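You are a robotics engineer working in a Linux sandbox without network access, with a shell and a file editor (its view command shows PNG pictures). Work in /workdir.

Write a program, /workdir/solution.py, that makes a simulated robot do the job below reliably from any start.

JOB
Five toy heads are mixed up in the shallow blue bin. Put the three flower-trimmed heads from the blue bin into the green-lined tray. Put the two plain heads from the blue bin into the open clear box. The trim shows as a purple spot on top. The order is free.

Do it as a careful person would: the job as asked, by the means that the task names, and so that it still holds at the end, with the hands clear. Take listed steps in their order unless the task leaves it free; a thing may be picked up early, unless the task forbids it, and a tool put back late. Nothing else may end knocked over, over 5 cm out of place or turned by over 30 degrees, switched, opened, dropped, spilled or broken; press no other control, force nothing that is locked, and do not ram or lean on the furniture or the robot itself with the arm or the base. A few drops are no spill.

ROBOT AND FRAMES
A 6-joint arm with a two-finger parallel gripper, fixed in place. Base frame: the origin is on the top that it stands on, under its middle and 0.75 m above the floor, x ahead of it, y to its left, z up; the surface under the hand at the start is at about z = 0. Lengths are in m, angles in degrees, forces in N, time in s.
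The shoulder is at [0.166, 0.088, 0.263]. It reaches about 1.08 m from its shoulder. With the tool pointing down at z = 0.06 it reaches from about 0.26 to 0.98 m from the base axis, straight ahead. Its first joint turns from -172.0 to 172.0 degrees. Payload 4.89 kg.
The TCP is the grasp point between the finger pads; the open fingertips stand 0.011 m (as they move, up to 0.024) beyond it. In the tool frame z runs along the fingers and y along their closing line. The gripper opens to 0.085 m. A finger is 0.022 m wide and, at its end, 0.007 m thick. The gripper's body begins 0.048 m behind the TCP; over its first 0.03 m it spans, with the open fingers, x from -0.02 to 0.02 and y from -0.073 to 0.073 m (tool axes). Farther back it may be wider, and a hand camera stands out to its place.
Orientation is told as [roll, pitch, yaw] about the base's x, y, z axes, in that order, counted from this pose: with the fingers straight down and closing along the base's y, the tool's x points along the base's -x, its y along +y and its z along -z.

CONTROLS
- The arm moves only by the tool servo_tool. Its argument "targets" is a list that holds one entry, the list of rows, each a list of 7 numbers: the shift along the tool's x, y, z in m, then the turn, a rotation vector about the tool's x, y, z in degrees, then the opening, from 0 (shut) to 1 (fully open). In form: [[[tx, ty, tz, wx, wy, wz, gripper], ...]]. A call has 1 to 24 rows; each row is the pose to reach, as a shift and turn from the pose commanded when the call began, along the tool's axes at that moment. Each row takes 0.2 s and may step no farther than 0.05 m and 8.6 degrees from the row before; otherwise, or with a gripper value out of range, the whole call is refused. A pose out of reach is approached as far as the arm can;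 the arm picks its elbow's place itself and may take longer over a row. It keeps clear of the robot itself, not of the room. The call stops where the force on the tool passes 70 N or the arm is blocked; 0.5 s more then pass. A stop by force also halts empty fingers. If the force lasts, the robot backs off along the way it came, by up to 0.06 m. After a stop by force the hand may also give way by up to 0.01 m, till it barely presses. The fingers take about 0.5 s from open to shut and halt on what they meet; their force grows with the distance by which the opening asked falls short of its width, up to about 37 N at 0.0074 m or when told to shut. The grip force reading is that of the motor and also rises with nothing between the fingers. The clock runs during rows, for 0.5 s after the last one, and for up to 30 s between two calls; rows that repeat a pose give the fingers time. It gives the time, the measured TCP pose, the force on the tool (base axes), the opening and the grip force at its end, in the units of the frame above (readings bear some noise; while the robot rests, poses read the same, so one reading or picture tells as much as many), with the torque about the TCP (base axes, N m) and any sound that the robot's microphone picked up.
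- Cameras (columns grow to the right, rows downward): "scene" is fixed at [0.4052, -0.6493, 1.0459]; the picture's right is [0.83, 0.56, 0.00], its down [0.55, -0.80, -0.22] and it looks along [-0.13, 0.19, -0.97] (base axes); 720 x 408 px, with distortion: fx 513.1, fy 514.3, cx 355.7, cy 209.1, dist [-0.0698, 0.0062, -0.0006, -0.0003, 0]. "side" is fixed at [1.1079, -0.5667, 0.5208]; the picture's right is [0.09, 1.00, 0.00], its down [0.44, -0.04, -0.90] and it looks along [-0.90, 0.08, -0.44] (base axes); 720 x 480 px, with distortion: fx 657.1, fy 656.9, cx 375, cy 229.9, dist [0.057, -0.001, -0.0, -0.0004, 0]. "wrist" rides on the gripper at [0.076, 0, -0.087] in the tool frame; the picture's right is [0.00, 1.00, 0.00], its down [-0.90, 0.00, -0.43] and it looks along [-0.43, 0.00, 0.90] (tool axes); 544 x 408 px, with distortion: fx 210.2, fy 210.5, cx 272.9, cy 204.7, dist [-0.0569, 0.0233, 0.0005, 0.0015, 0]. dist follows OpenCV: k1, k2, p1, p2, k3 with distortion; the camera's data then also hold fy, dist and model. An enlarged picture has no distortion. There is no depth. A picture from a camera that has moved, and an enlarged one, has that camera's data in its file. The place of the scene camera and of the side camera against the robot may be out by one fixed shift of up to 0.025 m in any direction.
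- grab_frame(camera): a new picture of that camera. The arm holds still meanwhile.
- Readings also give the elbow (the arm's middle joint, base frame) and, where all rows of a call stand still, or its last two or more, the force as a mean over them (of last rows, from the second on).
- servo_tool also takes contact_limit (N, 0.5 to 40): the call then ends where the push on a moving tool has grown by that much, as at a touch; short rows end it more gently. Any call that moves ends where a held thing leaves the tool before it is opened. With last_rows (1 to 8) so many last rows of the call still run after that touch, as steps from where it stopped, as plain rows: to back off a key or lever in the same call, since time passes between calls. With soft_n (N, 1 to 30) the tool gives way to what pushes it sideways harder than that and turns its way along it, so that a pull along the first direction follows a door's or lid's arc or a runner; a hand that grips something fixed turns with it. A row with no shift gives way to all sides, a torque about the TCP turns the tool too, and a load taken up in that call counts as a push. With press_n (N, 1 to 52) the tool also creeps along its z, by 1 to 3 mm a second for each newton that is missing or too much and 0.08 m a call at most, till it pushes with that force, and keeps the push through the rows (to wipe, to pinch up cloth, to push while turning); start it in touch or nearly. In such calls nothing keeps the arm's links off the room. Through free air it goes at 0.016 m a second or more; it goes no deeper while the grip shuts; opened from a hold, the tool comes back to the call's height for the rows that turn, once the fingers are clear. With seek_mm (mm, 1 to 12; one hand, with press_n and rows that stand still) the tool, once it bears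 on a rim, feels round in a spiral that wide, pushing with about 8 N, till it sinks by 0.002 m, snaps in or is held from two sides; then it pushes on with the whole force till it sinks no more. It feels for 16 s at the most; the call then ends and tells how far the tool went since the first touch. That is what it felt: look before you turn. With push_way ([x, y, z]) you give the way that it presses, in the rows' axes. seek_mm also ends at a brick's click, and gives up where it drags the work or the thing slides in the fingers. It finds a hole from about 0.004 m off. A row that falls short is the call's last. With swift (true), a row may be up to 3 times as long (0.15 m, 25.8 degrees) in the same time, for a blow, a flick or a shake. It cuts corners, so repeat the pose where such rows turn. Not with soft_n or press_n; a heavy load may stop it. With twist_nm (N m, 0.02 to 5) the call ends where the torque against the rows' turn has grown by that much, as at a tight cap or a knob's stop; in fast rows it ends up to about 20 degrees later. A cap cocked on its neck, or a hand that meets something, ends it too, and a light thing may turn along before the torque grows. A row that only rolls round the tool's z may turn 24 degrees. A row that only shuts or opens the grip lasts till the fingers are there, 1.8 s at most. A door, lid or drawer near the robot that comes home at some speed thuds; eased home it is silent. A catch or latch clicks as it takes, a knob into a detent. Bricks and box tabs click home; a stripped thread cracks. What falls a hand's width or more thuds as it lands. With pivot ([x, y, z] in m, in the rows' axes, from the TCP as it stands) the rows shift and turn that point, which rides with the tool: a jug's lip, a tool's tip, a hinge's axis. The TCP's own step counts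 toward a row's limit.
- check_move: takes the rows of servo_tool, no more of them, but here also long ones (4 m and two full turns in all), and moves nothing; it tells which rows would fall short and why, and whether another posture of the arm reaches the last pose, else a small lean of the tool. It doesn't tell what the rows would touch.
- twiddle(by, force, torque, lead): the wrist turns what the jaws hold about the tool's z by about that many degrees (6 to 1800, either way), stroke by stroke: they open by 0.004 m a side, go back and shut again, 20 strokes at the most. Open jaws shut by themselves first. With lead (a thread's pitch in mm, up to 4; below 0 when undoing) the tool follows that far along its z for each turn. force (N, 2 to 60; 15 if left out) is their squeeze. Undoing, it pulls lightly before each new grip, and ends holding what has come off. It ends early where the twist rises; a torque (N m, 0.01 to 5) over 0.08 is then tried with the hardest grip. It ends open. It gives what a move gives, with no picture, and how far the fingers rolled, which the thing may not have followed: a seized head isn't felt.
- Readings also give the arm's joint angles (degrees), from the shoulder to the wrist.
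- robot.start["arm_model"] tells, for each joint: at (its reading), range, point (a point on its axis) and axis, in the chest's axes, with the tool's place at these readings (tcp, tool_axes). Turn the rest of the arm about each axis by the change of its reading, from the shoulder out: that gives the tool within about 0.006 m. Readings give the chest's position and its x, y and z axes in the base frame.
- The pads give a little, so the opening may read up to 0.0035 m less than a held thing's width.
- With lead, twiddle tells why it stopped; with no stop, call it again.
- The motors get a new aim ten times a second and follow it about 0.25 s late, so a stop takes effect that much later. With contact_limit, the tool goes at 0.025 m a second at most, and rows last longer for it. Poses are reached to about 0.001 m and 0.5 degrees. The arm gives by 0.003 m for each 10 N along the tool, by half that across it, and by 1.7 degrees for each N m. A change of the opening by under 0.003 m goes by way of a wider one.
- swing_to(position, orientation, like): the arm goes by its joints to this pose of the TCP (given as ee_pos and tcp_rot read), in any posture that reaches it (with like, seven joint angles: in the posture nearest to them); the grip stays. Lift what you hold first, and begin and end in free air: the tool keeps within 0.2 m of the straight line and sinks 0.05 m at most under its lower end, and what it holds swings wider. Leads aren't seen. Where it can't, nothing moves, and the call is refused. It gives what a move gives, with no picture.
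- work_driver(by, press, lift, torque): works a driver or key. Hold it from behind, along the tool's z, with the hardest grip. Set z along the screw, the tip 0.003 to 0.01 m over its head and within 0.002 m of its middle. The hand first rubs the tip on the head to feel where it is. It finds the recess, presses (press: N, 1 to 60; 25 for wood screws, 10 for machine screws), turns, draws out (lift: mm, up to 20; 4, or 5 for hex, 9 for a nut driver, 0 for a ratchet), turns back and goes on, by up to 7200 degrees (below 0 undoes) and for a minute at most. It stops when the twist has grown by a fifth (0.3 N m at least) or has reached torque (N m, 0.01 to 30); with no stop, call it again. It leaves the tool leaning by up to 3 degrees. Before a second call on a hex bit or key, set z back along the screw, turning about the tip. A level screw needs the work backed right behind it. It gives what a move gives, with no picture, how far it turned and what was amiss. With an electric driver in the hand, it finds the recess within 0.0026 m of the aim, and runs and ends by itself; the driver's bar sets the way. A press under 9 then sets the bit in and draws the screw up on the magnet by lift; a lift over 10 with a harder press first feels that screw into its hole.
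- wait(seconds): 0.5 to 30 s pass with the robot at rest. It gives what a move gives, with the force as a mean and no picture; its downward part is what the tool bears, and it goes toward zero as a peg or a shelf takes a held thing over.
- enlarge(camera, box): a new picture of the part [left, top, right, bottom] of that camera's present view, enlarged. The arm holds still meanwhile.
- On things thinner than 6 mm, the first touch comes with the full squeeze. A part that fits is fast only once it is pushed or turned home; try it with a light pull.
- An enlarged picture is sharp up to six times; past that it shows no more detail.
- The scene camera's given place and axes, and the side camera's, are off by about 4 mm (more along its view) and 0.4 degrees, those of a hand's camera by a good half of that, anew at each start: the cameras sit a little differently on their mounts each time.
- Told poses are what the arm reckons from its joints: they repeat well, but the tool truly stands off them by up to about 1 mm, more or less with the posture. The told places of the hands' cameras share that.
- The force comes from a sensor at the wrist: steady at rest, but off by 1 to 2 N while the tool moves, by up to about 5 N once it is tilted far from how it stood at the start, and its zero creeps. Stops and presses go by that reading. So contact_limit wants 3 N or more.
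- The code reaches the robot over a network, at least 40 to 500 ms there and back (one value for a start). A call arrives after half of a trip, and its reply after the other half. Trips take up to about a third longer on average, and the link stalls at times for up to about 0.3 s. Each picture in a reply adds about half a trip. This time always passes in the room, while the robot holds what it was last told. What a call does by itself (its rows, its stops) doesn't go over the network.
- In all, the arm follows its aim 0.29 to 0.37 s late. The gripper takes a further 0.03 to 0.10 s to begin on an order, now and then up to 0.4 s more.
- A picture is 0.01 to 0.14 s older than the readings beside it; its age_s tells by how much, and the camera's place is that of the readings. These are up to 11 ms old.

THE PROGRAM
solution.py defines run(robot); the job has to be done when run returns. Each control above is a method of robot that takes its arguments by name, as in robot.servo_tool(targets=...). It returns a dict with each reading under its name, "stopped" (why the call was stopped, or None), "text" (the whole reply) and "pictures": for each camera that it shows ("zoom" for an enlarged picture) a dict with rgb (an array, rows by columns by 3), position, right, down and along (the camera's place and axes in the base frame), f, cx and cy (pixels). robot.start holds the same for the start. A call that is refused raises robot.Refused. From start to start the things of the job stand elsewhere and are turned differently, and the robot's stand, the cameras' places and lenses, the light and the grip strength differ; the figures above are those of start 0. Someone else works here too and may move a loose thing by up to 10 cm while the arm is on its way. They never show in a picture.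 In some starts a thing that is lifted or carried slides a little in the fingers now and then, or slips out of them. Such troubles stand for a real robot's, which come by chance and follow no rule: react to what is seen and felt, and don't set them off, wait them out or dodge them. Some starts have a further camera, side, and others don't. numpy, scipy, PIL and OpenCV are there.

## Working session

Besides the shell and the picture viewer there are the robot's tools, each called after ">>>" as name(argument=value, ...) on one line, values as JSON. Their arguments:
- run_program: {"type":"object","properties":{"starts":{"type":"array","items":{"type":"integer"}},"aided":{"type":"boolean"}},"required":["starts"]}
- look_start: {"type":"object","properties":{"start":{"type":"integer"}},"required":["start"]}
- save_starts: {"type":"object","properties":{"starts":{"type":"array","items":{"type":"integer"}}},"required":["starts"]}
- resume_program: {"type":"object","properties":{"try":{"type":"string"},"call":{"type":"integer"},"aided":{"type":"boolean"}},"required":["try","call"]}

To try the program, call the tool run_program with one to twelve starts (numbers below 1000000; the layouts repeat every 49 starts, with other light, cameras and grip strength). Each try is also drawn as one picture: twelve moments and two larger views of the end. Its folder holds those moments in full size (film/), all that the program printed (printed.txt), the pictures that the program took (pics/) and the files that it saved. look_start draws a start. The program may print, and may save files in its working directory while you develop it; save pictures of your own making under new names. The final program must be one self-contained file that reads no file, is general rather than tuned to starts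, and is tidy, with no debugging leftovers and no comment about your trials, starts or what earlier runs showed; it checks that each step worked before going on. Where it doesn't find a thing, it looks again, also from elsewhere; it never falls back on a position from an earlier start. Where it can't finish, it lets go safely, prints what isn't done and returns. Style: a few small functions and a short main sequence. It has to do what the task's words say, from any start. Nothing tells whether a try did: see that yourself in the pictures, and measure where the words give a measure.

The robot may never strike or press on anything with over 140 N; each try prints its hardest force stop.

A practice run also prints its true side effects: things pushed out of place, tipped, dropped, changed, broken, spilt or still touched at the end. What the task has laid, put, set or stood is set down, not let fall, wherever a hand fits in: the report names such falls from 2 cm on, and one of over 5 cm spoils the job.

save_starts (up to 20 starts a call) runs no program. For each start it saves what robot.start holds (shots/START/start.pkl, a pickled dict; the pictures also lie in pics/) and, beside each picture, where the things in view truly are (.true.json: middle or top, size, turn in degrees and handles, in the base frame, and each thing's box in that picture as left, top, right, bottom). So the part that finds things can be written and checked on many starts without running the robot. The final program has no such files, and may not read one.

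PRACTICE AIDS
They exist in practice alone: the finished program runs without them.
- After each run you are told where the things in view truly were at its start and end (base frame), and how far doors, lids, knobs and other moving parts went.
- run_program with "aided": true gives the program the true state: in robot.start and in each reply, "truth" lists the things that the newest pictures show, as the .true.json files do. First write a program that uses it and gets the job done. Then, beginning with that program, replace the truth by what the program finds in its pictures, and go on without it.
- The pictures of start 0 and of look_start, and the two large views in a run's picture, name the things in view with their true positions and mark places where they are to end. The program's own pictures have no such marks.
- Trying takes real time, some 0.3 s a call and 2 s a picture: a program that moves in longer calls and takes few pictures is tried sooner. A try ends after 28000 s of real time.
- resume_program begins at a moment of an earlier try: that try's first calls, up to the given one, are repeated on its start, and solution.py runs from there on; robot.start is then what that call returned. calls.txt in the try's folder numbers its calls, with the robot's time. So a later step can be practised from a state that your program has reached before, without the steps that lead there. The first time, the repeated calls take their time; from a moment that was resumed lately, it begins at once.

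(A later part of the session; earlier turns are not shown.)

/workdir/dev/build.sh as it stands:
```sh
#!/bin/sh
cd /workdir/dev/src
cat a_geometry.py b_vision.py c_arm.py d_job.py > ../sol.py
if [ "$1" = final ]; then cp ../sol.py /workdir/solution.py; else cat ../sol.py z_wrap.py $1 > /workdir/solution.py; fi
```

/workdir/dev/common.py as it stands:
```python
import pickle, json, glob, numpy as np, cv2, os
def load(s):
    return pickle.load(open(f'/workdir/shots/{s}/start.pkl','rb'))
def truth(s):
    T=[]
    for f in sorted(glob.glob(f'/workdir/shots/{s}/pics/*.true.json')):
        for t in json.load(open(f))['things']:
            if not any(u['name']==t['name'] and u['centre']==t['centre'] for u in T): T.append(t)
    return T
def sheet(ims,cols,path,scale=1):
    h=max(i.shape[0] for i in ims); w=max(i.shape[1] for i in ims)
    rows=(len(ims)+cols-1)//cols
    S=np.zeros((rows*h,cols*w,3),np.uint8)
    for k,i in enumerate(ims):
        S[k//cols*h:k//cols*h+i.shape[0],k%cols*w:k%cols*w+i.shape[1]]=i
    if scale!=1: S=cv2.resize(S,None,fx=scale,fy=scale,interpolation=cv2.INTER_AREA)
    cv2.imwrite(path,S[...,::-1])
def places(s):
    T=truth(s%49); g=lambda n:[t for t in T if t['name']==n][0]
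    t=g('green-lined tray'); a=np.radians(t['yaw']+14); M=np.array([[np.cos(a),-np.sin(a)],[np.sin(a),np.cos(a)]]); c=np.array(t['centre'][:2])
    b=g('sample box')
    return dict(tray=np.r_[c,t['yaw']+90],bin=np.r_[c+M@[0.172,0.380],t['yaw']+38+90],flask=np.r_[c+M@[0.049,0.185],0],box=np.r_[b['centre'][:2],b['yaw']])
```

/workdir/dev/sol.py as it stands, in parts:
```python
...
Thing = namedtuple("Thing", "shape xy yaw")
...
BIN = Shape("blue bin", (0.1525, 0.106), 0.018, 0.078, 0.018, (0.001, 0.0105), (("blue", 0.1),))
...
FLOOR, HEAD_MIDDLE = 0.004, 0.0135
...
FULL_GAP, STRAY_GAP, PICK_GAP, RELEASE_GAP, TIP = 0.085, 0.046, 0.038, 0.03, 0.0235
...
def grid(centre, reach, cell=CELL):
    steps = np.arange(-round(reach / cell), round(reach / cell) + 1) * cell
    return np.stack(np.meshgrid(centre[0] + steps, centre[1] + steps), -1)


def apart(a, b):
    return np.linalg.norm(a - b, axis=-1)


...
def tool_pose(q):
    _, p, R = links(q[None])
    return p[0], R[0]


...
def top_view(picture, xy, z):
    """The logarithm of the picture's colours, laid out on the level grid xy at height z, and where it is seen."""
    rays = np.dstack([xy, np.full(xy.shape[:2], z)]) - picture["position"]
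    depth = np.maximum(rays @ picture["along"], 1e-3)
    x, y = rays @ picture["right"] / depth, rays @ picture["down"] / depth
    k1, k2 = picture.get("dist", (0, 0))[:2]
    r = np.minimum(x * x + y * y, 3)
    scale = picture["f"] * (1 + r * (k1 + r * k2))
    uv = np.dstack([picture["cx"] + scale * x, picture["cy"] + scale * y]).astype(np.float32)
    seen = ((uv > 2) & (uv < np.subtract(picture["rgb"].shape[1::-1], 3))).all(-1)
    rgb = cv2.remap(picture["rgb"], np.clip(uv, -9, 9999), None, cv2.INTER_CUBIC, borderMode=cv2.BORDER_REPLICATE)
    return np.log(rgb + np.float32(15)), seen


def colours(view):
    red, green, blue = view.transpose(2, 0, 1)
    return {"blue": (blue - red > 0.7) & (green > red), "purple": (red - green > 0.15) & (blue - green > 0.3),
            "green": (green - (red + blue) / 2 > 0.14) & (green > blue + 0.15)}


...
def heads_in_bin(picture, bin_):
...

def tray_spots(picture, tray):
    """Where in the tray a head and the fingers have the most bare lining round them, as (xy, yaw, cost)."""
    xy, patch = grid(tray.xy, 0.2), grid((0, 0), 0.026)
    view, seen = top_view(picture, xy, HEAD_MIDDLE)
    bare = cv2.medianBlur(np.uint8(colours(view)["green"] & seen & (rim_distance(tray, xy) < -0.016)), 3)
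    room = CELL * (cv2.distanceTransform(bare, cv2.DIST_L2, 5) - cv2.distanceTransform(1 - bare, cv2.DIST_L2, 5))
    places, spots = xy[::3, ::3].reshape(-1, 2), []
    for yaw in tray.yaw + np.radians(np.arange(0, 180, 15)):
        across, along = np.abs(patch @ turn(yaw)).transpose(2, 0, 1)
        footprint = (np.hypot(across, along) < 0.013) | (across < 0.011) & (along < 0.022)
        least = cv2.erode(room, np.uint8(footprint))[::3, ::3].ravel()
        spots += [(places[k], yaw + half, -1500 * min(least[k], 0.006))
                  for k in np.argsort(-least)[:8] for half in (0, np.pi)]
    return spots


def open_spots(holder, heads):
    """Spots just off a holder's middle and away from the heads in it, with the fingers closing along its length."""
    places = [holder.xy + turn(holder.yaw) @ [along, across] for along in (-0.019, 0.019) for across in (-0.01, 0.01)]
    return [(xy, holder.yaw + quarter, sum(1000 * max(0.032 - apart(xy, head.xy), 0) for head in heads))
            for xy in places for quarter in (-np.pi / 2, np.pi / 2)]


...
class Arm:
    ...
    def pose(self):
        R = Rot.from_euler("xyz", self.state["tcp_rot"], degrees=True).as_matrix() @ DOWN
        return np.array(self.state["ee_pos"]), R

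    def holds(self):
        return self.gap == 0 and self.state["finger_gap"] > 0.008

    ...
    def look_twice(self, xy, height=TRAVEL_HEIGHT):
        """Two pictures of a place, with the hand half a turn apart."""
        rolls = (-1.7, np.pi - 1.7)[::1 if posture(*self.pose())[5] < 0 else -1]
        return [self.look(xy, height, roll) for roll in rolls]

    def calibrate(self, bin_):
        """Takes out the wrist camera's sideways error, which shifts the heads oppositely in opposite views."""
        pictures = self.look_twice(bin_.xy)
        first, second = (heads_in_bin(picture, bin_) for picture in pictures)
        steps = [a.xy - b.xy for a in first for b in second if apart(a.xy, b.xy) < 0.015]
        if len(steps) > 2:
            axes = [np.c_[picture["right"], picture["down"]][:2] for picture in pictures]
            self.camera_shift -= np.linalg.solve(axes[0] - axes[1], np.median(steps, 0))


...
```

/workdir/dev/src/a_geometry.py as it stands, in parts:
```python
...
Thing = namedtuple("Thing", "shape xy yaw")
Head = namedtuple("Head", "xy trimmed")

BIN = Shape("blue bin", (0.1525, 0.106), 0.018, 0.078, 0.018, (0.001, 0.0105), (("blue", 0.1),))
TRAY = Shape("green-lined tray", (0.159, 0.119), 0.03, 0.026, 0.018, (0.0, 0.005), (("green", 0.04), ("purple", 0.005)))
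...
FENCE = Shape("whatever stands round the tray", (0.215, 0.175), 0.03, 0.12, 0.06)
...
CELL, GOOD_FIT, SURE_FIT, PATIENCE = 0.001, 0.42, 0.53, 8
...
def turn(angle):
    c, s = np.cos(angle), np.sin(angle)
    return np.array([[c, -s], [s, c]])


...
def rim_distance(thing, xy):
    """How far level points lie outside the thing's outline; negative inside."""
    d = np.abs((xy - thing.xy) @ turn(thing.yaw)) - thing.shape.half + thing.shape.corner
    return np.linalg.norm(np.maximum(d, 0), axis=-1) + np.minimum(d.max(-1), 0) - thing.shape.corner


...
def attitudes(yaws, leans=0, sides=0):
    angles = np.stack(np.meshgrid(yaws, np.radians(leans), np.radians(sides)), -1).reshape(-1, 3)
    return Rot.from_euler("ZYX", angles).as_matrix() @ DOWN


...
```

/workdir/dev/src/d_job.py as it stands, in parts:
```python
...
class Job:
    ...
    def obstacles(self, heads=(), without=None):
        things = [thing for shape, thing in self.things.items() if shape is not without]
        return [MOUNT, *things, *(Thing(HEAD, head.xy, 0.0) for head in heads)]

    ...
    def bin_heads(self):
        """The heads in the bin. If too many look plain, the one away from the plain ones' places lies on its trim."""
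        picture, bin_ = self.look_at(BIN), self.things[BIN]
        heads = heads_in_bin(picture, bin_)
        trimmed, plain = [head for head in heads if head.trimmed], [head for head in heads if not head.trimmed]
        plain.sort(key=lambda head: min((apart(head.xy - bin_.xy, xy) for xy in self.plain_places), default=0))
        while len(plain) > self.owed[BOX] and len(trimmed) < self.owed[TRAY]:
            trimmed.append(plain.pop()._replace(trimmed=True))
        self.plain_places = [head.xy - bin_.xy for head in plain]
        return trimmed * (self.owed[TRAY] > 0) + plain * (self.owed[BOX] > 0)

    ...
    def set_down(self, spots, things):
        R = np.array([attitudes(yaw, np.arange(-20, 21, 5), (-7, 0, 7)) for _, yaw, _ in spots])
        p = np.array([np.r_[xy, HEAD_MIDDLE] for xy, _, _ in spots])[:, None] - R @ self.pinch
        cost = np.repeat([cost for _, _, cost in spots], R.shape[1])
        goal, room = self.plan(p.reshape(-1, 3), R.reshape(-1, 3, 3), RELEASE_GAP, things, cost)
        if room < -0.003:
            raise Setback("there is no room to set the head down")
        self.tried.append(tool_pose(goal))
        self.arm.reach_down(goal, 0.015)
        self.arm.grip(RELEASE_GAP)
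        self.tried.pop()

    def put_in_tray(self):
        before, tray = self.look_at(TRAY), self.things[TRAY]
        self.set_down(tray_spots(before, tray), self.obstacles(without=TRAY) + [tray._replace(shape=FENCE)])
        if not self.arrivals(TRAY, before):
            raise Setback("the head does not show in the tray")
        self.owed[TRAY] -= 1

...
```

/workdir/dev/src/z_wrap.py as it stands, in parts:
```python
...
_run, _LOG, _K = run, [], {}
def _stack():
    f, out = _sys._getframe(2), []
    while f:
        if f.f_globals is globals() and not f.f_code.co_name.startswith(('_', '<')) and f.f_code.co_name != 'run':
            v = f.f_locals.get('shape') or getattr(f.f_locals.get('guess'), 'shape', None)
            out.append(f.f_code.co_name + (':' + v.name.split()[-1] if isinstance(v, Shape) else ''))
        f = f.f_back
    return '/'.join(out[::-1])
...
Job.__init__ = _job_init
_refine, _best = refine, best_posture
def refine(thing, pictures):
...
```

>>> run_program(starts=[143,211,212,213], aided=true)

```text
start 143: the program ran to its end; ended at 473 s after 173 calls; force stops 0; side effects: none; picture: runs/014_start143/film.png
truly, at the start (base frame, m): flower-trimmed head middle [0.866, 0.452, 0.016], turned -1.0 degrees; green-lined tray middle [0.706, 0.122, 0.013], turned -14.0 degrees; flower-trimmed head middle [0.874, 0.586, 0.015], turned -1.0 degrees; flower-trimmed head middle [0.906, 0.513, 0.016], turned 0.0 degrees; plain toy head middle [0.937, 0.439, 0.013], turned 0.0 degrees; sample box middle [0.544, 0.7, 0.03], turned 58.0 degrees; plain toy head middle [0.835, 0.526, 0.014], turned 0.0 degrees; desk fan vanes middle [0.073, 0.539, 0.265], turned to 0.0 degrees (shut 0.0, open 180.0); desk fan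 middle [0.036, 0.557, 0.2], turned 65.0 degrees; desk fan speed dial middle [0.099, 0.527, 0.047], turned to 0.0 degrees (shut 0.0, open 120.0); bench scale middle [0.36, 0.535, 0.009], turned 180.0 degrees; bench scale tare button middle [0.305, 0.621, 0.019], slid to -0.0 (shut 0.0, open 0.002); bear cub figure middle [0.361, 0.23, 0.043], turned 168.0 degrees; bear cub figure middle [0.378, 0.218, 0.042], turned 14.0 degrees; bear cub figure middle [0.315, 0.212, 0.028], turned 99.0 degrees; bear cub figure middle [0.312, 0.195, 0.036], turned 32.0 degrees
truly, at the end (base frame, m): flower-trimmed head middle [0.799, 0.101, 0.015], turned 25.0 degrees; green-lined tray middle [0.706, 0.122, 0.013], turned -14.0 degrees; flower-trimmed head middle [0.611, 0.018, 0.015], turned 116.0 degrees; flower-trimmed head middle [0.757, 0.016, 0.013], turned 178.0 degrees; plain toy head middle [0.548, 0.719, 0.013], turned 171.0 degrees; sample box middle [0.544, 0.7, 0.03], turned 58.0 degrees; plain toy head middle [0.546, 0.677, 0.013], turned -126.0 degrees; flask lid middle [0.755, 0.307, 0.197], turned 0.0 degrees; shallow bin middle [0.879, 0.502, 0.039], turned 23.0 degrees; vacuum flask middle [0.755, 0.307, 0.1], turned 0.0 degrees; liner sheet middle [0.889, 0.507, 0.013], its own corners [[0.851, 0.348, 0.005], [1.015, 0.419, 0.054], [0.911, 0.658, 0.054], [0.747, 0.587, 0.006]], 93% lying open; plain toy head middle [0.943, 0.335, 0.031], turned 180.0 degrees; plain toy head middle [0.912, 0.325, 0.019], turned 33.0 degrees; plain toy head middle [0.928, 0.316, 0.028], turned 123.0 degrees; plain toy head middle [0.959, 0.321, 0.035], turned -105.0 degrees; plain toy head middle [0.924, 0.296, 0.032], turned 160.0 degrees
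truly, parts that move: desk fan vanes turns from 0 (shut) to 180 (open) degrees: 0 at the start, 0 to 0 on the way, 0 at the end; desk fan speed dial turns from 0 (shut) to 120 (open) degrees: 0 at the start, 0 to 0 on the way, 0 at the end; bench scale tare button slides from 0 (shut) to 2 (open) mm: -0 at the start, -0 to -0 on the way, -0 at the end
  MOVED shallow bin [0.878, 0.502, 0.039] [0.84, 0.485, 0.039] attempt/advance/take_from_bin/draw_bin/shift_bin/look_at:bin/look 159.0
All five heads are sorted.
t 473 cpu 42 pics 38 drawn 2

start 211: the program ran to its end; ended at 460 s after 179 calls; force stops 0; side effects: none; picture: runs/014_start211/film.png
truly, at the start (base frame, m): flower-trimmed head middle [0.932, -0.293, 0.016], turned -46.0 degrees; green-lined tray middle [0.586, -0.413, 0.013], turned -59.0 degrees; flower-trimmed head middle [1.033, -0.203, 0.015], turned -46.0 degrees; flower-trimmed head middle [1.003, -0.278, 0.016], turned -45.0 degrees; plain toy head middle [0.974, -0.352, 0.013], turned -45.0 degrees; sample box middle [0.913, 0.066, 0.03], turned 124.0 degrees; plain toy head middle [0.962, -0.218, 0.014], turned -45.0 degrees; bear cub figure middle [0.347, -0.326, 0.043], turned -104.0 degrees; bear cub figure middle [0.317, -0.325, 0.039], turned -136.0 degrees; bear cub figure middle [0.315, -0.35, 0.038], turned 133.0 degrees; bear cub figure middle [0.366, -0.276, 0.047], turned 126.0 degrees; bear cub figure middle [0.277, -0.334, 0.042], turned -47.0 degrees; bear cub figure middle [0.302, -0.306, 0.041], turned -50.0 degrees; bear cub figure middle [0.374, -0.294, 0.042], turned 48.0 degrees; bear cub figure middle [0.331, -0.367, 0.033], turned -133.0 degrees; bear cub figure middle [0.302, -0.256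, 0.047], turned 53.0 degrees
truly, at the end (base frame, m): flower-trimmed head middle [0.575, -0.516, 0.015], turned 161.0 degrees; green-lined tray middle [0.586, -0.413, 0.013], turned -59.0 degrees; flower-trimmed head middle [0.54, -0.538, 0.015], turned -36.0 degrees; flower-trimmed head middle [0.45, -0.415, 0.016], turned 81.0 degrees; plain toy head middle [0.899, 0.05, 0.014], turned 75.0 degrees; sample box middle [0.913, 0.066, 0.03], turned 124.0 degrees; plain toy head middle [0.915, 0.09, 0.013], turned -37.0 degrees; flask lid middle [0.751, -0.316, 0.197], turned -45.0 degrees; shallow bin middle [0.975, -0.265, 0.039], turned -21.0 degrees; vacuum flask middle [0.751, -0.316, 0.1], turned -45.0 degrees; liner sheet middle [0.986, -0.268, 0.013], its own corners [[0.846, -0.355, 0.004], [1.013, -0.42, 0.054], [1.107, -0.176, 0.055], [0.941, -0.111, 0.004]], 93% lying open; plain toy head middle [0.904, -0.43, 0.031], turned 135.0 degrees; plain toy head middle [0.875, -0.415, 0.019], turned -12.0 degrees; plain toy head middle [0.88, -0.432, 0.028], turned 78.0 degrees; plain toy head middle [0.905, -0.451, 0.035], turned -150.0 degrees; plain toy head middle [0.863, -0.444, 0.032], turned 115.0 degrees
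truly, parts that move: bench scale tare button slides from 0 (shut) to 2 (open) mm: -0 at the start, -0 to -0 on the way, -0 at the end
  MOVED shallow bin [0.976, -0.265, 0.039] [0.935, -0.248, 0.039] attempt/advance/take_from_bin/draw_bin/shift_bin/look_at:bin/look 147.8
Setback: something was in the way
All five heads are sorted.
t 460 cpu 45 pics 39 drawn 2

start 212: the program ran to its end; ended at 445 s after 172 calls; force stops 0; side effects: none; picture: runs/014_start212/film.png
truly, at the start (base frame, m): flower-trimmed head middle [0.932, -0.293, 0.016], turned -46.0 degrees; green-lined tray middle [0.586, -0.413, 0.013], turned -59.0 degrees; flower-trimmed head middle [1.033, -0.203, 0.015], turned -46.0 degrees; flower-trimmed head middle [1.003, -0.278, 0.016], turned -45.0 degrees; plain toy head middle [0.974, -0.352, 0.013], turned -45.0 degrees; sample box middle [0.89, 0.019, 0.03], turned 48.0 degrees; plain toy head middle [0.962, -0.218, 0.014], turned -45.0 degrees; bear cub figure middle [0.429, -0.075, 0.042], turned 73.0 degrees; bear cub figure middle [0.449, -0.095, 0.04], turned 80.0 degrees; bear cub figure middle [0.418, -0.092, 0.043], turned 123.0 degrees; bear cub figure middle [0.396, -0.061, 0.035], turned 5.0 degrees; bear cub figure middle [0.421, -0.113, 0.042], turned -31.0 degrees; bear cub figure middle [0.422, -0.067, 0.024], turned -73.0 degrees; bear cub figure middle [0.457, -0.109, 0.033], turned -72.0 degrees; bear cub figure middle [0.405, -0.054, 0.023], turned 104.0 degrees; bear cub figure middle [0.435, -0.086, 0.024], turned -177.0 degrees
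truly, at the end (base frame, m): flower-trimmed head middle [0.576, -0.517, 0.015], turned 145.0 degrees; green-lined tray middle [0.586, -0.413, 0.013], turned -59.0 degrees; flower-trimmed head middle [0.642, -0.477, 0.015], turned 163.0 degrees; flower-trimmed head middle [0.539, -0.523, 0.013], turned -163.0 degrees; plain toy head middle [0.884, -0.001, 0.013], turned 177.0 degrees; sample box middle [0.89, 0.019, 0.03], turned 48.0 degrees; plain toy head middle [0.891, 0.042, 0.013], turned 66.0 degrees; flask lid middle [0.751, -0.316, 0.197], turned -45.0 degrees; shallow bin middle [0.975, -0.265, 0.039], turned -22.0 degrees; vacuum flask middle [0.751, -0.316, 0.1], turned -45.0 degrees; liner sheet middle [0.986, -0.268, 0.013], its own corners [[0.845, -0.354, 0.005], [1.011, -0.42, 0.054], [1.108, -0.177, 0.053], [0.942, -0.111, 0.005]], 93% lying open; plain toy head middle [0.904, -0.43, 0.031], turned 135.0 degrees; plain toy head middle [0.875, -0.415, 0.019], turned -12.0 degrees; plain toy head middle [0.88, -0.432, 0.028], turned 78.0 degrees; plain toy head middle [0.905, -0.451, 0.035], turned -150.0 degrees; plain toy head middle [0.863, -0.444, 0.032], turned 115.0 degrees
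truly, parts that move: bench scale tare button slides from 0 (shut) to 2 (open) mm: -0 at the start, -0 to -0 on the way, -0 at the end
  MOVED shallow bin [0.976, -0.265, 0.039] [0.936, -0.25, 0.039] attempt/advance/take_from_bin/draw_bin/shift_bin/look_at:bin/look 147.2
All five heads are sorted.
t 445 cpu 42 pics 38 drawn 2

start 213: the program ran to its end; ended at 408 s after 157 calls; force stops 0; side effects: none; picture: runs/014_start213/film.png
truly, at the start (base frame, m): flower-trimmed head middle [0.466, -0.398, 0.016], turned -1.0 degrees; green-lined tray middle [0.306, -0.728, 0.013], turned -14.0 degrees; flower-trimmed head middle [0.474, -0.264, 0.015], turned -1.0 degrees; flower-trimmed head middle [0.506, -0.337, 0.016], turned 0.0 degrees; plain toy head middle [0.537, -0.411, 0.013], turned 0.0 degrees; sample box middle [0.187, -0.291, 0.03], turned 77.0 degrees; plain toy head middle [0.435, -0.324, 0.014], turned 0.0 degrees; shallow bin middle [0.478, -0.348, 0.039], turned 24.0 degrees
truly, at the end (base frame, m): flower-trimmed head middle [0.387, -0.741, 0.015], turned -47.0 degrees; green-lined tray middle [0.307, -0.728, 0.013], turned -14.0 degrees; flower-trimmed head middle [0.214, -0.841, 0.015], turned 9.0 degrees; flower-trimmed head middle [0.361, -0.839, 0.015], turned -54.0 degrees; plain toy head middle [0.179, -0.267, 0.013], turned -165.0 degrees; sample box middle [0.187, -0.291, 0.03], turned 77.0 degrees; plain toy head middle [0.194, -0.309, 0.013], turned 143.0 degrees; flask lid middle [0.355, -0.543, 0.197], turned 0.0 degrees; tyre bag middle [0.238, -0.443, 0.025]; vacuum flask middle [0.355, -0.543, 0.1], turned 0.0 degrees; bench scale middle [-0.04, -0.315, 0.009], turned 180.0 degrees;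 shallow bin middle [0.478, -0.348, 0.039], turned 24.0 degrees; flower-trimmed head middle [0.265, -0.582, 0.016], turned -107.0 degrees; flower-trimmed head middle [0.245, -0.588, 0.015], turned -118.0 degrees; flower-trimmed head middle [0.3, -0.591, 0.013], turned -8.0 degrees; liner sheet middle [0.488, -0.343, 0.013], its own corners [[0.45, -0.503, 0.005], [0.614, -0.432, 0.054], [0.51, -0.192, 0.054], [0.346, -0.263, 0.005]], 93% lying open
truly, parts that move: dial turns from 0 (shut) to 355 (open) degrees: 0 at the start, 0 to 0 on the way, 0 at the end; bench scale tare button slides from 0 (shut) to 2 (open) mm: -0 at the start, -0 to -0 on the way, -0 at the end
All five heads are sorted.
t 408 cpu 44 pics 41 drawn 0
```

```bash
cd /workdir/dev; cat > r1.py <<'E'
import sys,pickle
from sol import *
from common import *
for d in sorted(glob.glob('/workdir/runs/'+sys.argv[1]+'*')):
    L=pickle.load(open(d+'/log.pkl','rb')); print(d[-12:]); q=None
    for i,l in enumerate(L):
        if l[0]=='plan' and l[1] is not None: q,room=l[1],l[2]
        if l[0]=='move' and 'set_down/reach_down' in l[1] and (i+1==len(L) or 'reach_down' not in str(L[i+1][1])):
            p,R=tool_pose(q); s=l[2]
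            print('   ',l[1].split('/')[2],'goal',np.round(p,3),'short %.4f'%(s['ee_pos'][2]-p[2]),'lean %.0f'%np.degrees(np.arccos(-R[2,2])),'room %.3f'%room,'F',s['contact_force'],'gap',s['finger_gap'],'stop' if s['stopped'] else '')
        if l[0]=='move' and 'grasp/reach_down' in l[1] and l[2]['stopped']: print('    grasp stop',l[2])
    print('    low fits',[(l[1][-4:],round(l[2],2)) for l in L if l[0]=='fit' and l[6]=='look_at' and l[2]<0.62])
E
python r1.py 014
```

```text
014_start143
    put_in_tray goal [0.756 0.015 0.03 ] short 0.0147 lean 5 room 0.015 F [0.1, -0.3, 0.1] gap 0.0208 stop
    put_in_tray goal [0.788 0.113 0.03 ] short 0.0003 lean 10 room 0.016 F [-0.9, 0.0, 0.3] gap 0.0205 
    put_in_tray goal [0.615 0.024 0.032] short 0.0041 lean 9 room 0.010 F [0.4, -1.3, 1.2] gap 0.0205 stop
    put_in_box goal [0.542 0.68  0.031] short 0.0014 lean 0 room 0.010 F [-0.1, -1.0, 1.1] gap 0.0251 stop
    put_in_box goal [0.545 0.721 0.031] short 0.0005 lean 0 room 0.007 F [0.1, -0.7, 0.4] gap 0.0211 
    low fits []
014_start211
    put_in_tray goal [ 0.548 -0.528  0.032] short 0.0005 lean 10 room 0.017 F [-0.5, 0.2, -0.6] gap 0.0205 
    put_in_tray goal [ 0.575 -0.517  0.031] short -0.0002 lean 10 room 0.012 F [-1.9, 0.4, -0.2] gap 0.0205 
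    put_in_tray goal [ 0.635 -0.473  0.03 ] short 0.0164 lean 10 room 0.018 F [-0.4, 0.0, -0.8] gap 0.0212 stop
    put_in_tray goal [ 0.45  -0.415  0.031] short 0.0006 lean 9 room 0.009 F [-1.0, 0.6, 0.2] gap 0.0205 
    put_in_box goal [0.908 0.086 0.031] short 0.0009 lean 0 room 0.010 F [-1.1, 0.3, -0.4] gap 0.0241 
    put_in_box goal [0.914 0.044 0.031] short 0.0002 lean nan room 0.008 F [-1.2, 0.1, -0.5] gap 0.0205 
    low fits []
014_start212
    put_in_tray goal [ 0.541 -0.527  0.031] short 0.0089 lean 5 room 0.013 F [0.6, 0.1, -0.4] gap 0.0204 stop
    put_in_tray goal [ 0.637 -0.476  0.031] short -0.0000 lean 10 room 0.017 F [-0.4, 0.0, 0.3] gap 0.0204 
    put_in_tray goal [ 0.575 -0.518  0.031] short 0.0001 lean 10 room 0.013 F [0.0, -0.1, -0.1] gap 0.0207 
    put_in_box goal [0.895 0.039 0.03 ] short 0.0002 lean 0 room 0.010 F [0.0, -0.5, 0.9] gap 0.0241 
    put_in_box goal [ 0.884 -0.003  0.031] short -0.0001 lean nan room 0.008 F [0.1, 0.0, 0.8] gap 0.0204 
    low fits []
014_start213
    put_in_tray goal [ 0.359 -0.836  0.029] short 0.0005 lean 10 room 0.012 F [-0.2, 0.9, 2.3] gap 0.0209 
    put_in_tray goal [ 0.388 -0.736  0.029] short 0.0019 lean 12 room 0.014 F [-0.4, 0.5, 1.5] gap 0.0209 stop
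    put_in_tray goal [ 0.216 -0.826  0.029] short 0.0017 lean 12 room 0.012 F [-0.8, 1.3, 3.7] gap 0.0241 
    put_in_box goal [ 0.193 -0.31   0.029] short -0.0001 lean nan room 0.008 F [-0.2, 0.2, 0.8] gap 0.0212 
    put_in_box goal [ 0.185 -0.269  0.029] short 0.0013 lean 10 room 0.000 F [0.6, 0.6, 1.8] gap 0.0209 stop
    low fits []/workdir/dev/r1.py:10: RuntimeWarning: invalid value encountered in arccos
  print('   ',l[1].split('/')[2],'goal',np.round(p,3),'short %.4f'%(s['ee_pos'][2]-p[2]),'lean %.0f'%np.degrees(np.arccos(-R[2,2])),'room %.3f'%room,'F',s['contact_force'],'gap',s['finger_gap'],'stop' if s['stopped'] else '')
```

View /workdir/runs/014_start211/film.png

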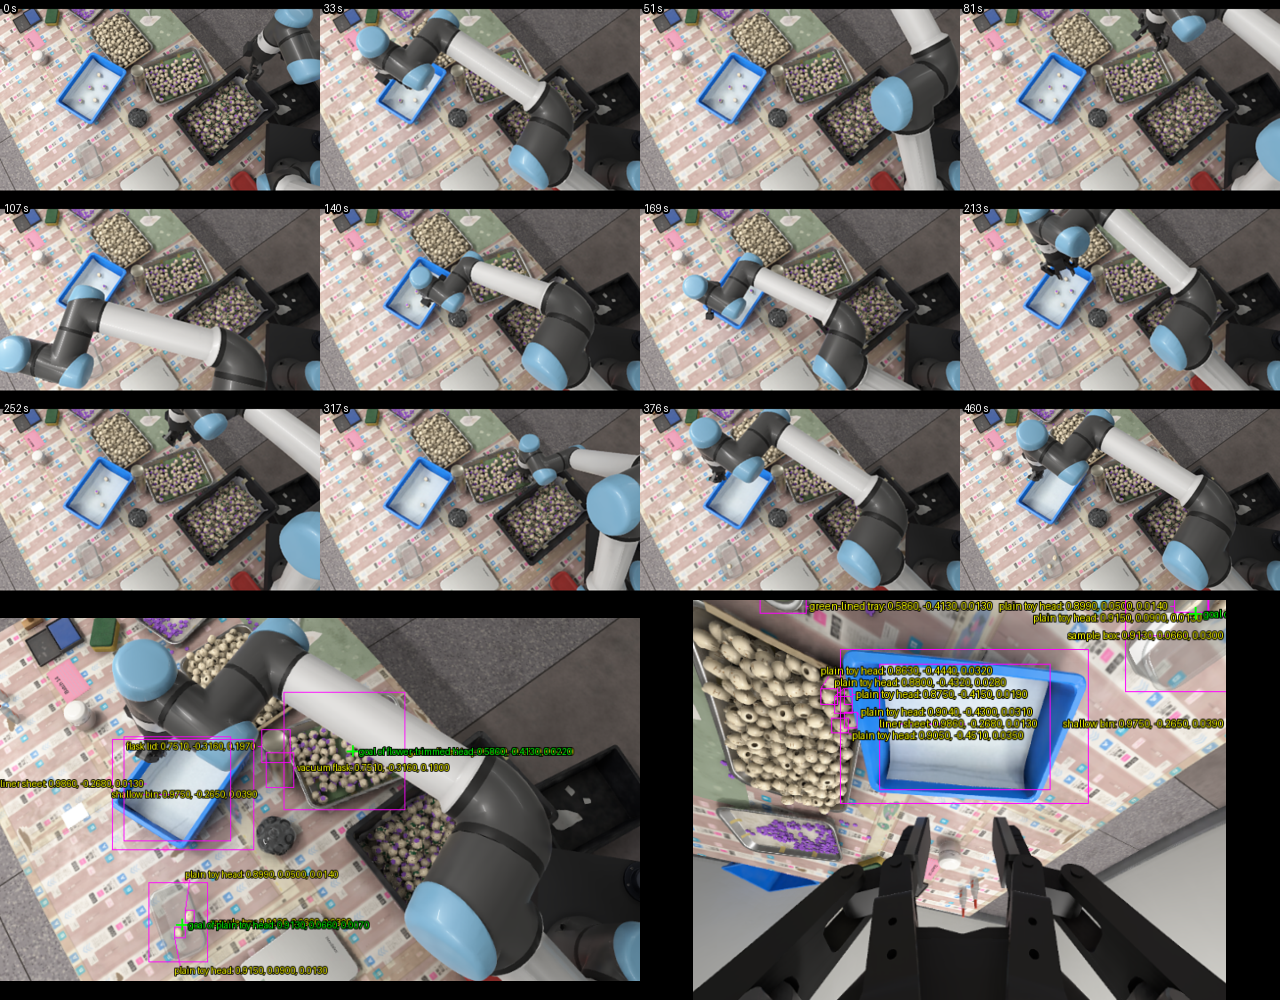

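```bash
cd /workdir/dev; cat > r2.py <<'E'
import sys,pickle
from sol import *
from common import *
ims=[]
for d in sorted(sum([glob.glob('/workdir/runs/'+a+'*') for a in sys.argv[2:]],[])):
    L=pickle.load(open(d+'/log.pkl','rb')); q=None
    for i,l in enumerate(L):
        if l[0]=='plan' and l[1] is not None: q,room=l[1],l[2]
        if l[0]=='pic': pic=l[2]
        if l[0]=='move' and 'put_in_tray/set_down/reach_down' in l[1] and (i+1==len(L) or 'reach_down' not in str(L[i+1][1])):
            p,R=tool_pose(q); s=l[2]; short=s['ee_pos'][2]-p[2]
            if short<float(sys.argv[1]): continue
            c=(p+R@[0,0,0.0165])[:2]; cell=0.0003; xy=grid(c,0.05,cell)
            after=next(m[2] for m in L[i:] if m[0]=='pic')
            for pc in (pic,after):
                v,_=top_view(pc,xy,HEAD_MIDDLE); im=np.clip((np.exp(v)-15)*1.4,0,255).astype(np.uint8).copy()
                px=lambda w:tuple(int(t) for t in np.round((w[:2]-xy[0,0])/cell))
                g=s['finger_gap']/2
                for b in(-1,1):
                    P=[p+R@[a*0.011,b*y,TIP] for a,y in((-1,g),(1,g),(1,g+0.007),(-1,g+0.007))]
                    cv2.polylines(im,[np.array([px(w) for w in P])],True,(255,0,0),1)
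                cv2.circle(im,px(c),int(0.012/cell),(255,255,0),1)
                cv2.putText(im,'%s %.4f'%(d[-4:],short),(4,14),0,0.5,(255,255,255),1)
                ims.append(im)
sheet(ims,4,'/workdir/dev/r2.png')
E
python r2.py 0.003 014
```

```text
(no output)
```

View /workdir/dev/r2.png

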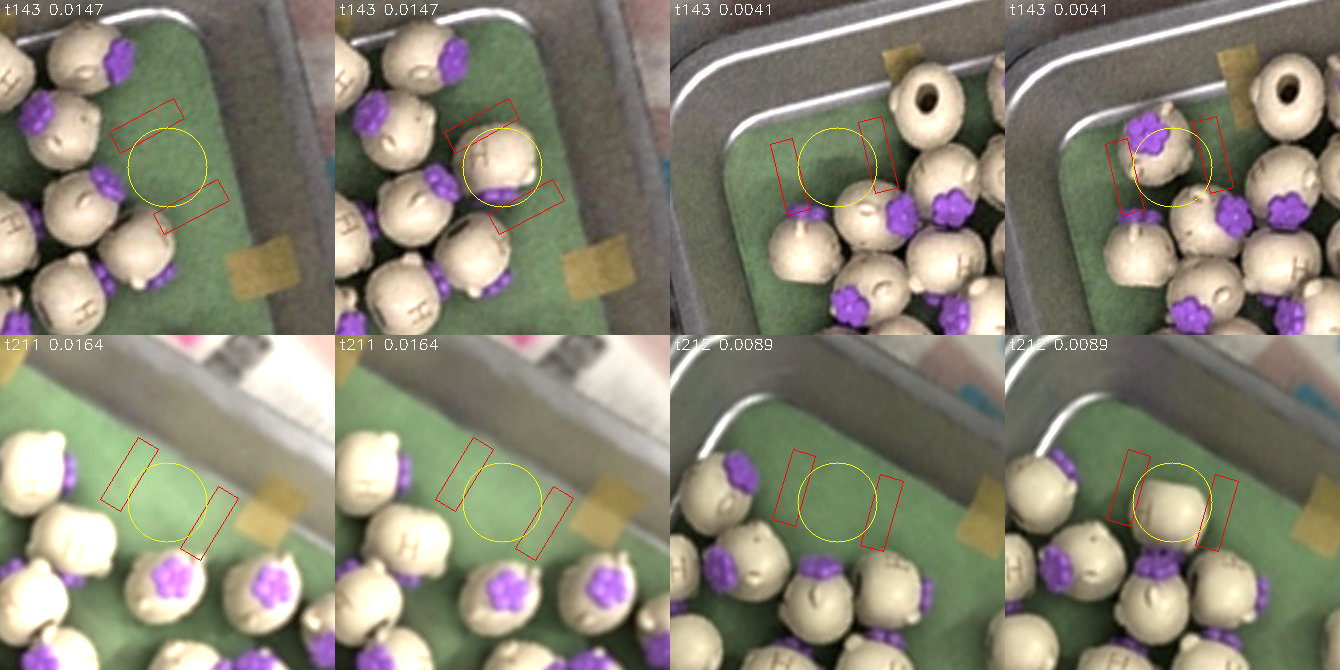

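```bash
cd /workdir/dev; cat > r3.py <<'E'
import sys,pickle
from sol import *
from common import *
ims=[]
for d in sorted(sum([glob.glob('/workdir/runs/'+a+'*') for a in sys.argv[2:]],[])):
    L=pickle.load(open(d+'/log.pkl','rb')); q=None
    P=[l[2] for l in L if l[0]=='pic' and 'calibrate' in l[1]]
    f=[l for l in L if l[0]=='fit' and l[1]==BIN.name and l[5]==2]; f=max(f[:2],key=lambda l:l[2]); bin_=Thing(BIN,f[3],f[4])
    first, second = (heads_in_bin(p, bin_) for p in P)
    steps = [a.xy - b.xy for a in first for b in second if apart(a.xy, b.xy) < 0.015]
    axes = [np.c_[p["right"], p["down"]][:2] for p in P]
    sh=-np.linalg.solve(axes[0] - axes[1], np.median(steps, 0)); print(d[-4:],sh.round(4))
    fix=lambda p:dict(p,position=p['position']+sh@[p['right'],p['down']])
    for i,l in enumerate(L):
        if l[0]=='plan' and l[1] is not None: q,room=l[1],l[2]
        if l[0]=='pic': pic=fix(l[2])
        if l[0]=='move' and 'put_in_tray/set_down/reach_down' in l[1] and (i+1==len(L) or 'reach_down' not in str(L[i+1][1])):
            p,R=tool_pose(q); s=l[2]; short=s['ee_pos'][2]-p[2]
            if short<float(sys.argv[1]): continue
            c=(p+R@[0,0,0.0165])[:2]; cell=0.0003; xy=grid(c,0.05,cell)
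            after=fix(next(m[2] for m in L[i:] if m[0]=='pic'))
            for pc in (pic,after):
                v,_=top_view(pc,xy,HEAD_MIDDLE); im=np.clip((np.exp(v)-15)*1.4,0,255).astype(np.uint8).copy()
                if pc is pic:
                    e=cv2.morphologyEx(np.uint8(colours(v)['green']),cv2.MORPH_GRADIENT,np.ones((2,2)))>0; im[e]=(0,255,255)
                px=lambda w:tuple(int(t) for t in np.round((w[:2]-xy[0,0])/cell))
                g=s['finger_gap']/2
                for b in(-1,1):
                    Q=[p+R@[a*0.011,b*y,TIP] for a,y in((-1,g),(1,g),(1,g+0.007),(-1,g+0.007))]
                    cv2.polylines(im,[np.array([px(w) for w in Q])],True,(255,0,0),1)
                cv2.circle(im,px(c),int(0.012/cell),(255,255,0),1)
                cv2.arrowedLine(im,px(c),px(p-R[:,2]*0.1),(255,255,255),1)
                cv2.putText(im,'%s %.4f'%(d[-4:],short),(4,14),0,0.5,(255,255,255),1)
                ims.append(im)
sheet(ims,4,'/workdir/dev/r2.png')
E
python r3.py 0.003 014
```

```text
t143 [0.0004 0.0033]
t211 [-0.0005  0.0032]
t212 [-0.0006  0.0015]
t213 [-0.0015  0.0003]
```

View /workdir/dev/r2.png

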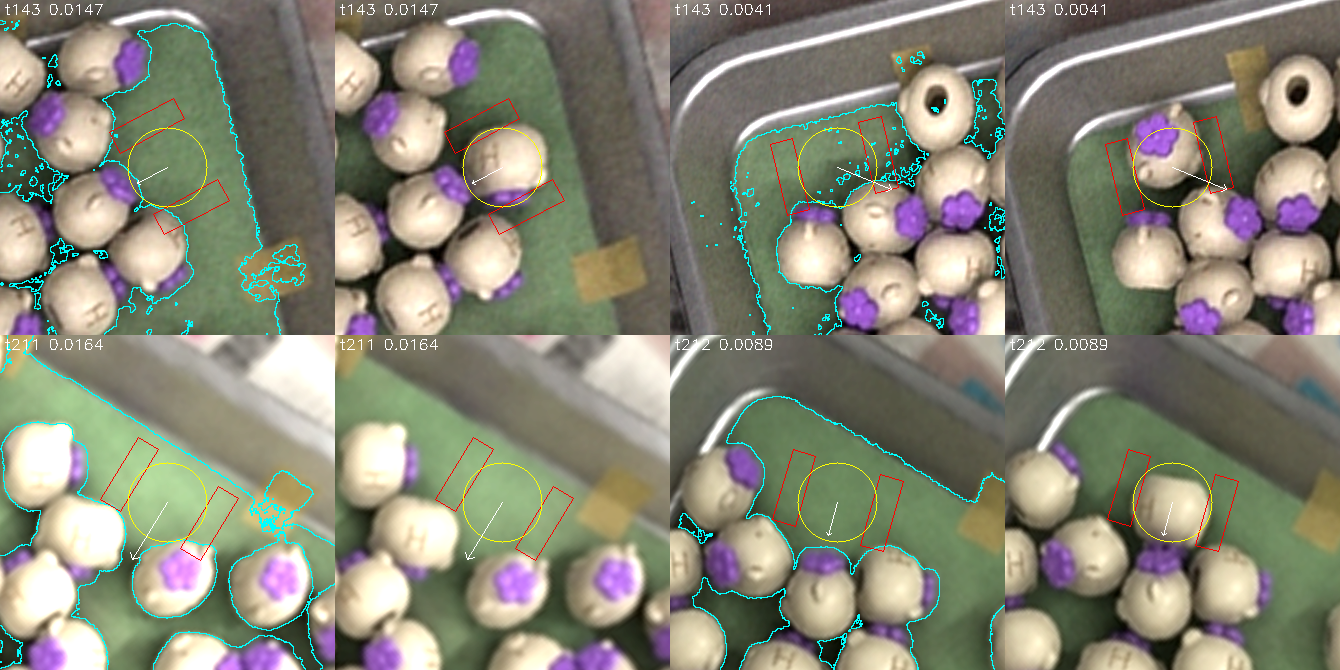

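```bash
cd /workdir/dev/src; python - <<'E'
s=open('b_vision.py').read()
old=s[s.index("def tray_spots"):s.index("def open_spots")]
new='''def tray_spots(picture, tray, offset):
    """Where in the tray a head and the fingers, offset from it, have the most bare lining round them."""
    xy, patch = grid(tray.xy, 0.2), grid((0, 0), 0.028)
    view, seen = top_view(picture, xy, HEAD_MIDDLE)
    bare = cv2.medianBlur(np.uint8(colours(view)["green"] & seen & (rim_distance(tray, xy) < -0.016)), 3)
    room = CELL * (cv2.distanceTransform(bare, cv2.DIST_L2, 5) - cv2.distanceTransform(1 - bare, cv2.DIST_L2, 5))
    places, spots = xy[::3, ::3].reshape(-1, 2), []
    for yaw in tray.yaw + np.radians(np.arange(0, 360, 15)):
        fingers = (np.abs(patch @ turn(yaw) - [offset, 0]) < [0.011, 0.022]).all(-1)
        least = cv2.erode(room, np.uint8(fingers | (apart(patch, 0) < 0.013)))[::3, ::3].ravel()
        spots += [Spot(places[k], yaw, -1500 * min(least[k], 0.006)) for k in np.argsort(-least)[:8]]
    return spots


'''
s=s.replace(old,new)
s=s.replace("return [(xy, holder.yaw + quarter, sum(","return [Spot(xy, holder.yaw + quarter, sum(")
open('b_vision.py','w').write(s)
s=open('a_geometry.py').read()
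s=s.replace('Head = namedtuple("Head", "xy trimmed")\n','Head = namedtuple("Head", "xy trimmed")\nSpot = namedtuple("Spot", "xy yaw cost")\n')
open('a_geometry.py','w').write(s)
s=open('d_job.py').read()
s=s.replace("tray_spots(before, tray), self.obstacles(without=TRAY) + [tray._replace(shape=FENCE)])","spots, self.obstacles(without=TRAY) + [tray._replace(shape=FENCE)])")
s=s.replace("        self.set_down(spots, self.obstacles(without=TRAY)","        spots = tray_spots(before, tray, self.pinch[0])\n        self.set_down(spots, self.obstacles(without=TRAY)")
s=s.replace("""        R = np.array([attitudes(yaw, np.arange(-20, 21, 5), (-7, 0, 7)) for _, yaw, _ in spots])
        p = np.array([np.r_[xy, HEAD_MIDDLE] for xy, _, _ in spots])[:, None] - R @ self.pinch
        cost = np.repeat([cost for _, _, cost in spots], R.shape[1])
""","""        R = np.array([attitudes(spot.yaw, np.arange(-20, 21, 5), (-7, 0, 7)) for spot in spots])
        p = np.array([np.r_[spot.xy, HEAD_MIDDLE] for spot in spots])[:, None] - R @ self.pinch
        cost = np.repeat([spot.cost for spot in spots], R.shape[1])
""")
open('d_job.py','w').write(s)
s=open('z_wrap.py').read()
s=s.replace("_refine, _best = refine","""_look = Arm.look
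def _look_logged(self, *a, **k):
    p = _look(self, *a, **k); _LOG[-1][2]['position'] = p['position']; return p
Arm.look = _look_logged
_refine, _best = refine""")
open('z_wrap.py','w').write(s)
E
../build.sh; cd ..; cat > q13.py <<'E'
import time,sys,pickle
from sol import *
from common import *
L=pickle.load(open('/workdir/runs/014_start143/log.pkl','rb'))
i=next(i for i,l in enumerate(L) if l[0]=='pic' and 'put_in_tray/look_at' in l[1]); f=L[i+1]; tray=Thing(TRAY,f[3],f[4]); pic=L[i][2]
t=time.time(); S=tray_spots(pic,tray,0.005); print(time.time()-t,len(S)); S.sort(key=lambda s:s.cost)
ims=[]
for s in S[:24:3]:
    R=attitudes(s.yaw)[0]; p=np.r_[s.xy,HEAD_MIDDLE]-R@[0.005,0,0.0165]
    c=s.xy; cell=0.0003; xy=grid(c,0.045,cell)
    v,_=top_view(pic,xy,HEAD_MIDDLE); im=np.clip((np.exp(v)-15)*1.4,0,255).astype(np.uint8).copy()
    px=lambda w:tuple(int(t) for t in np.round((w[:2]-xy[0,0])/cell)); g=0.0105
    for b in(-1,1):
        Q=[p+R@[a*0.011,b*y,TIP] for a,y in((-1,g),(1,g),(1,g+0.007),(-1,g+0.007))]
        cv2.polylines(im,[np.array([px(w) for w in Q])],True,(255,0,0),1)
    cv2.circle(im,px(c),int(0.012/cell),(255,255,0),1); cv2.putText(im,'%.1f'%(s.cost/-1.5),(4,14),0,0.5,(255,255,255),1); ims.append(im)
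sheet(ims,4,'r2.png')
E
python q13.py
```

```text
0.2500948905944824 192
```

View /workdir/dev/r2.png

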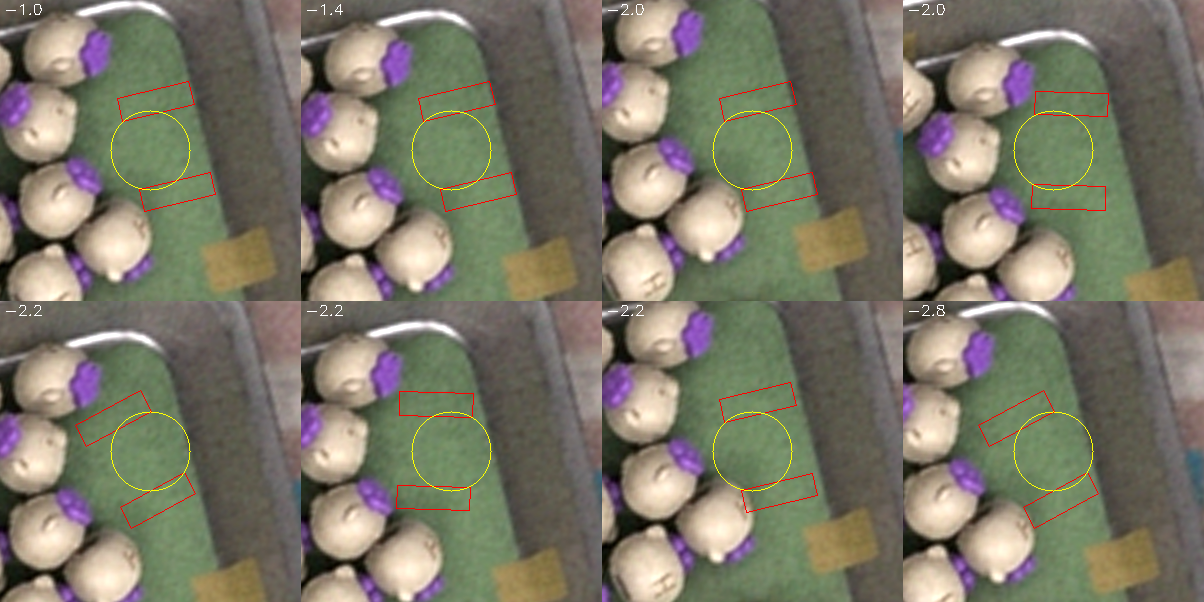

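```bash
cd /workdir/dev/src; python - <<'E'
s=open('b_vision.py').read()
s=s.replace("< [0.011, 0.022]).all(-1)","< [0.011, 0.02]).all(-1)")
open('b_vision.py','w').write(s)
s=open('d_job.py').read()
s=s.replace("""        heads = heads_in_bin(picture, bin_)
        trimmed, plain""","""        heads = heads_in_bin(picture, bin_)
        heads = heads or max((heads_in_bin(other, bin_) for other in self.arm.look_twice(bin_.xy)), key=len)
        trimmed, plain""")
open('d_job.py','w').write(s)
E
cat > x_fault.py <<'E'

# ---- injected faults
_F = {'n': 0, 'done': set()}
def _choice(arm):
    if 'plan' not in _F:
        rng = np.random.default_rng(int(arm.robot.start['pictures']['scene']['rgb'].sum()))
        _F['rng'] = rng
        _F['plan'] = {int(rng.integers(1, 4)): rng.choice(['lift', 'carry', 'over']), int(rng.integers(5, 7)): rng.choice(['lift', 'carry', 'over'])}
        print('  faults', _F['plan'])
    return _F['plan']
_grasp = Job.grasp
def _grasp_counted(self, *a):
    _grasp(self, *a); _F['n'] += 1
Job.grasp = _grasp_counted
_send = Arm.send
def _send_faulty(self, rows, **o):
    kind = _choice(self).get(_F['n']); tag = _stack()
    if kind and self.holds() and _F['n'] not in _F['done'] and len(rows) > 3:
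        hit = (kind == 'lift' and 'rise' in tag) or (kind == 'carry' and 'look/move' in tag) or (kind == 'over' and 'reach_down' in tag and self.pose()[0][2] > 0.25 and rows[-1][2] > 0.1)
        if hit:
            _F['done'].add(_F['n'])
            k = int(len(rows) * (_F['rng'].uniform(0.4, 0.7) if kind != 'over' else 0.95))
            R = [[*r, 0.0] for r in rows[:k]] + [[*rows[k - 1], 0.4]] * 3
            r = self.robot.servo_tool(targets=[R]); print('  dropped', kind, self.bound_for.name, r['ee_pos'], r['time_s'])
            return _send(self, [[0.0] * 6], **o)
    return _send(self, rows, **o)
Arm.send = _send_faulty
E
../build.sh x_fault.py
```

```text
(no output)
```

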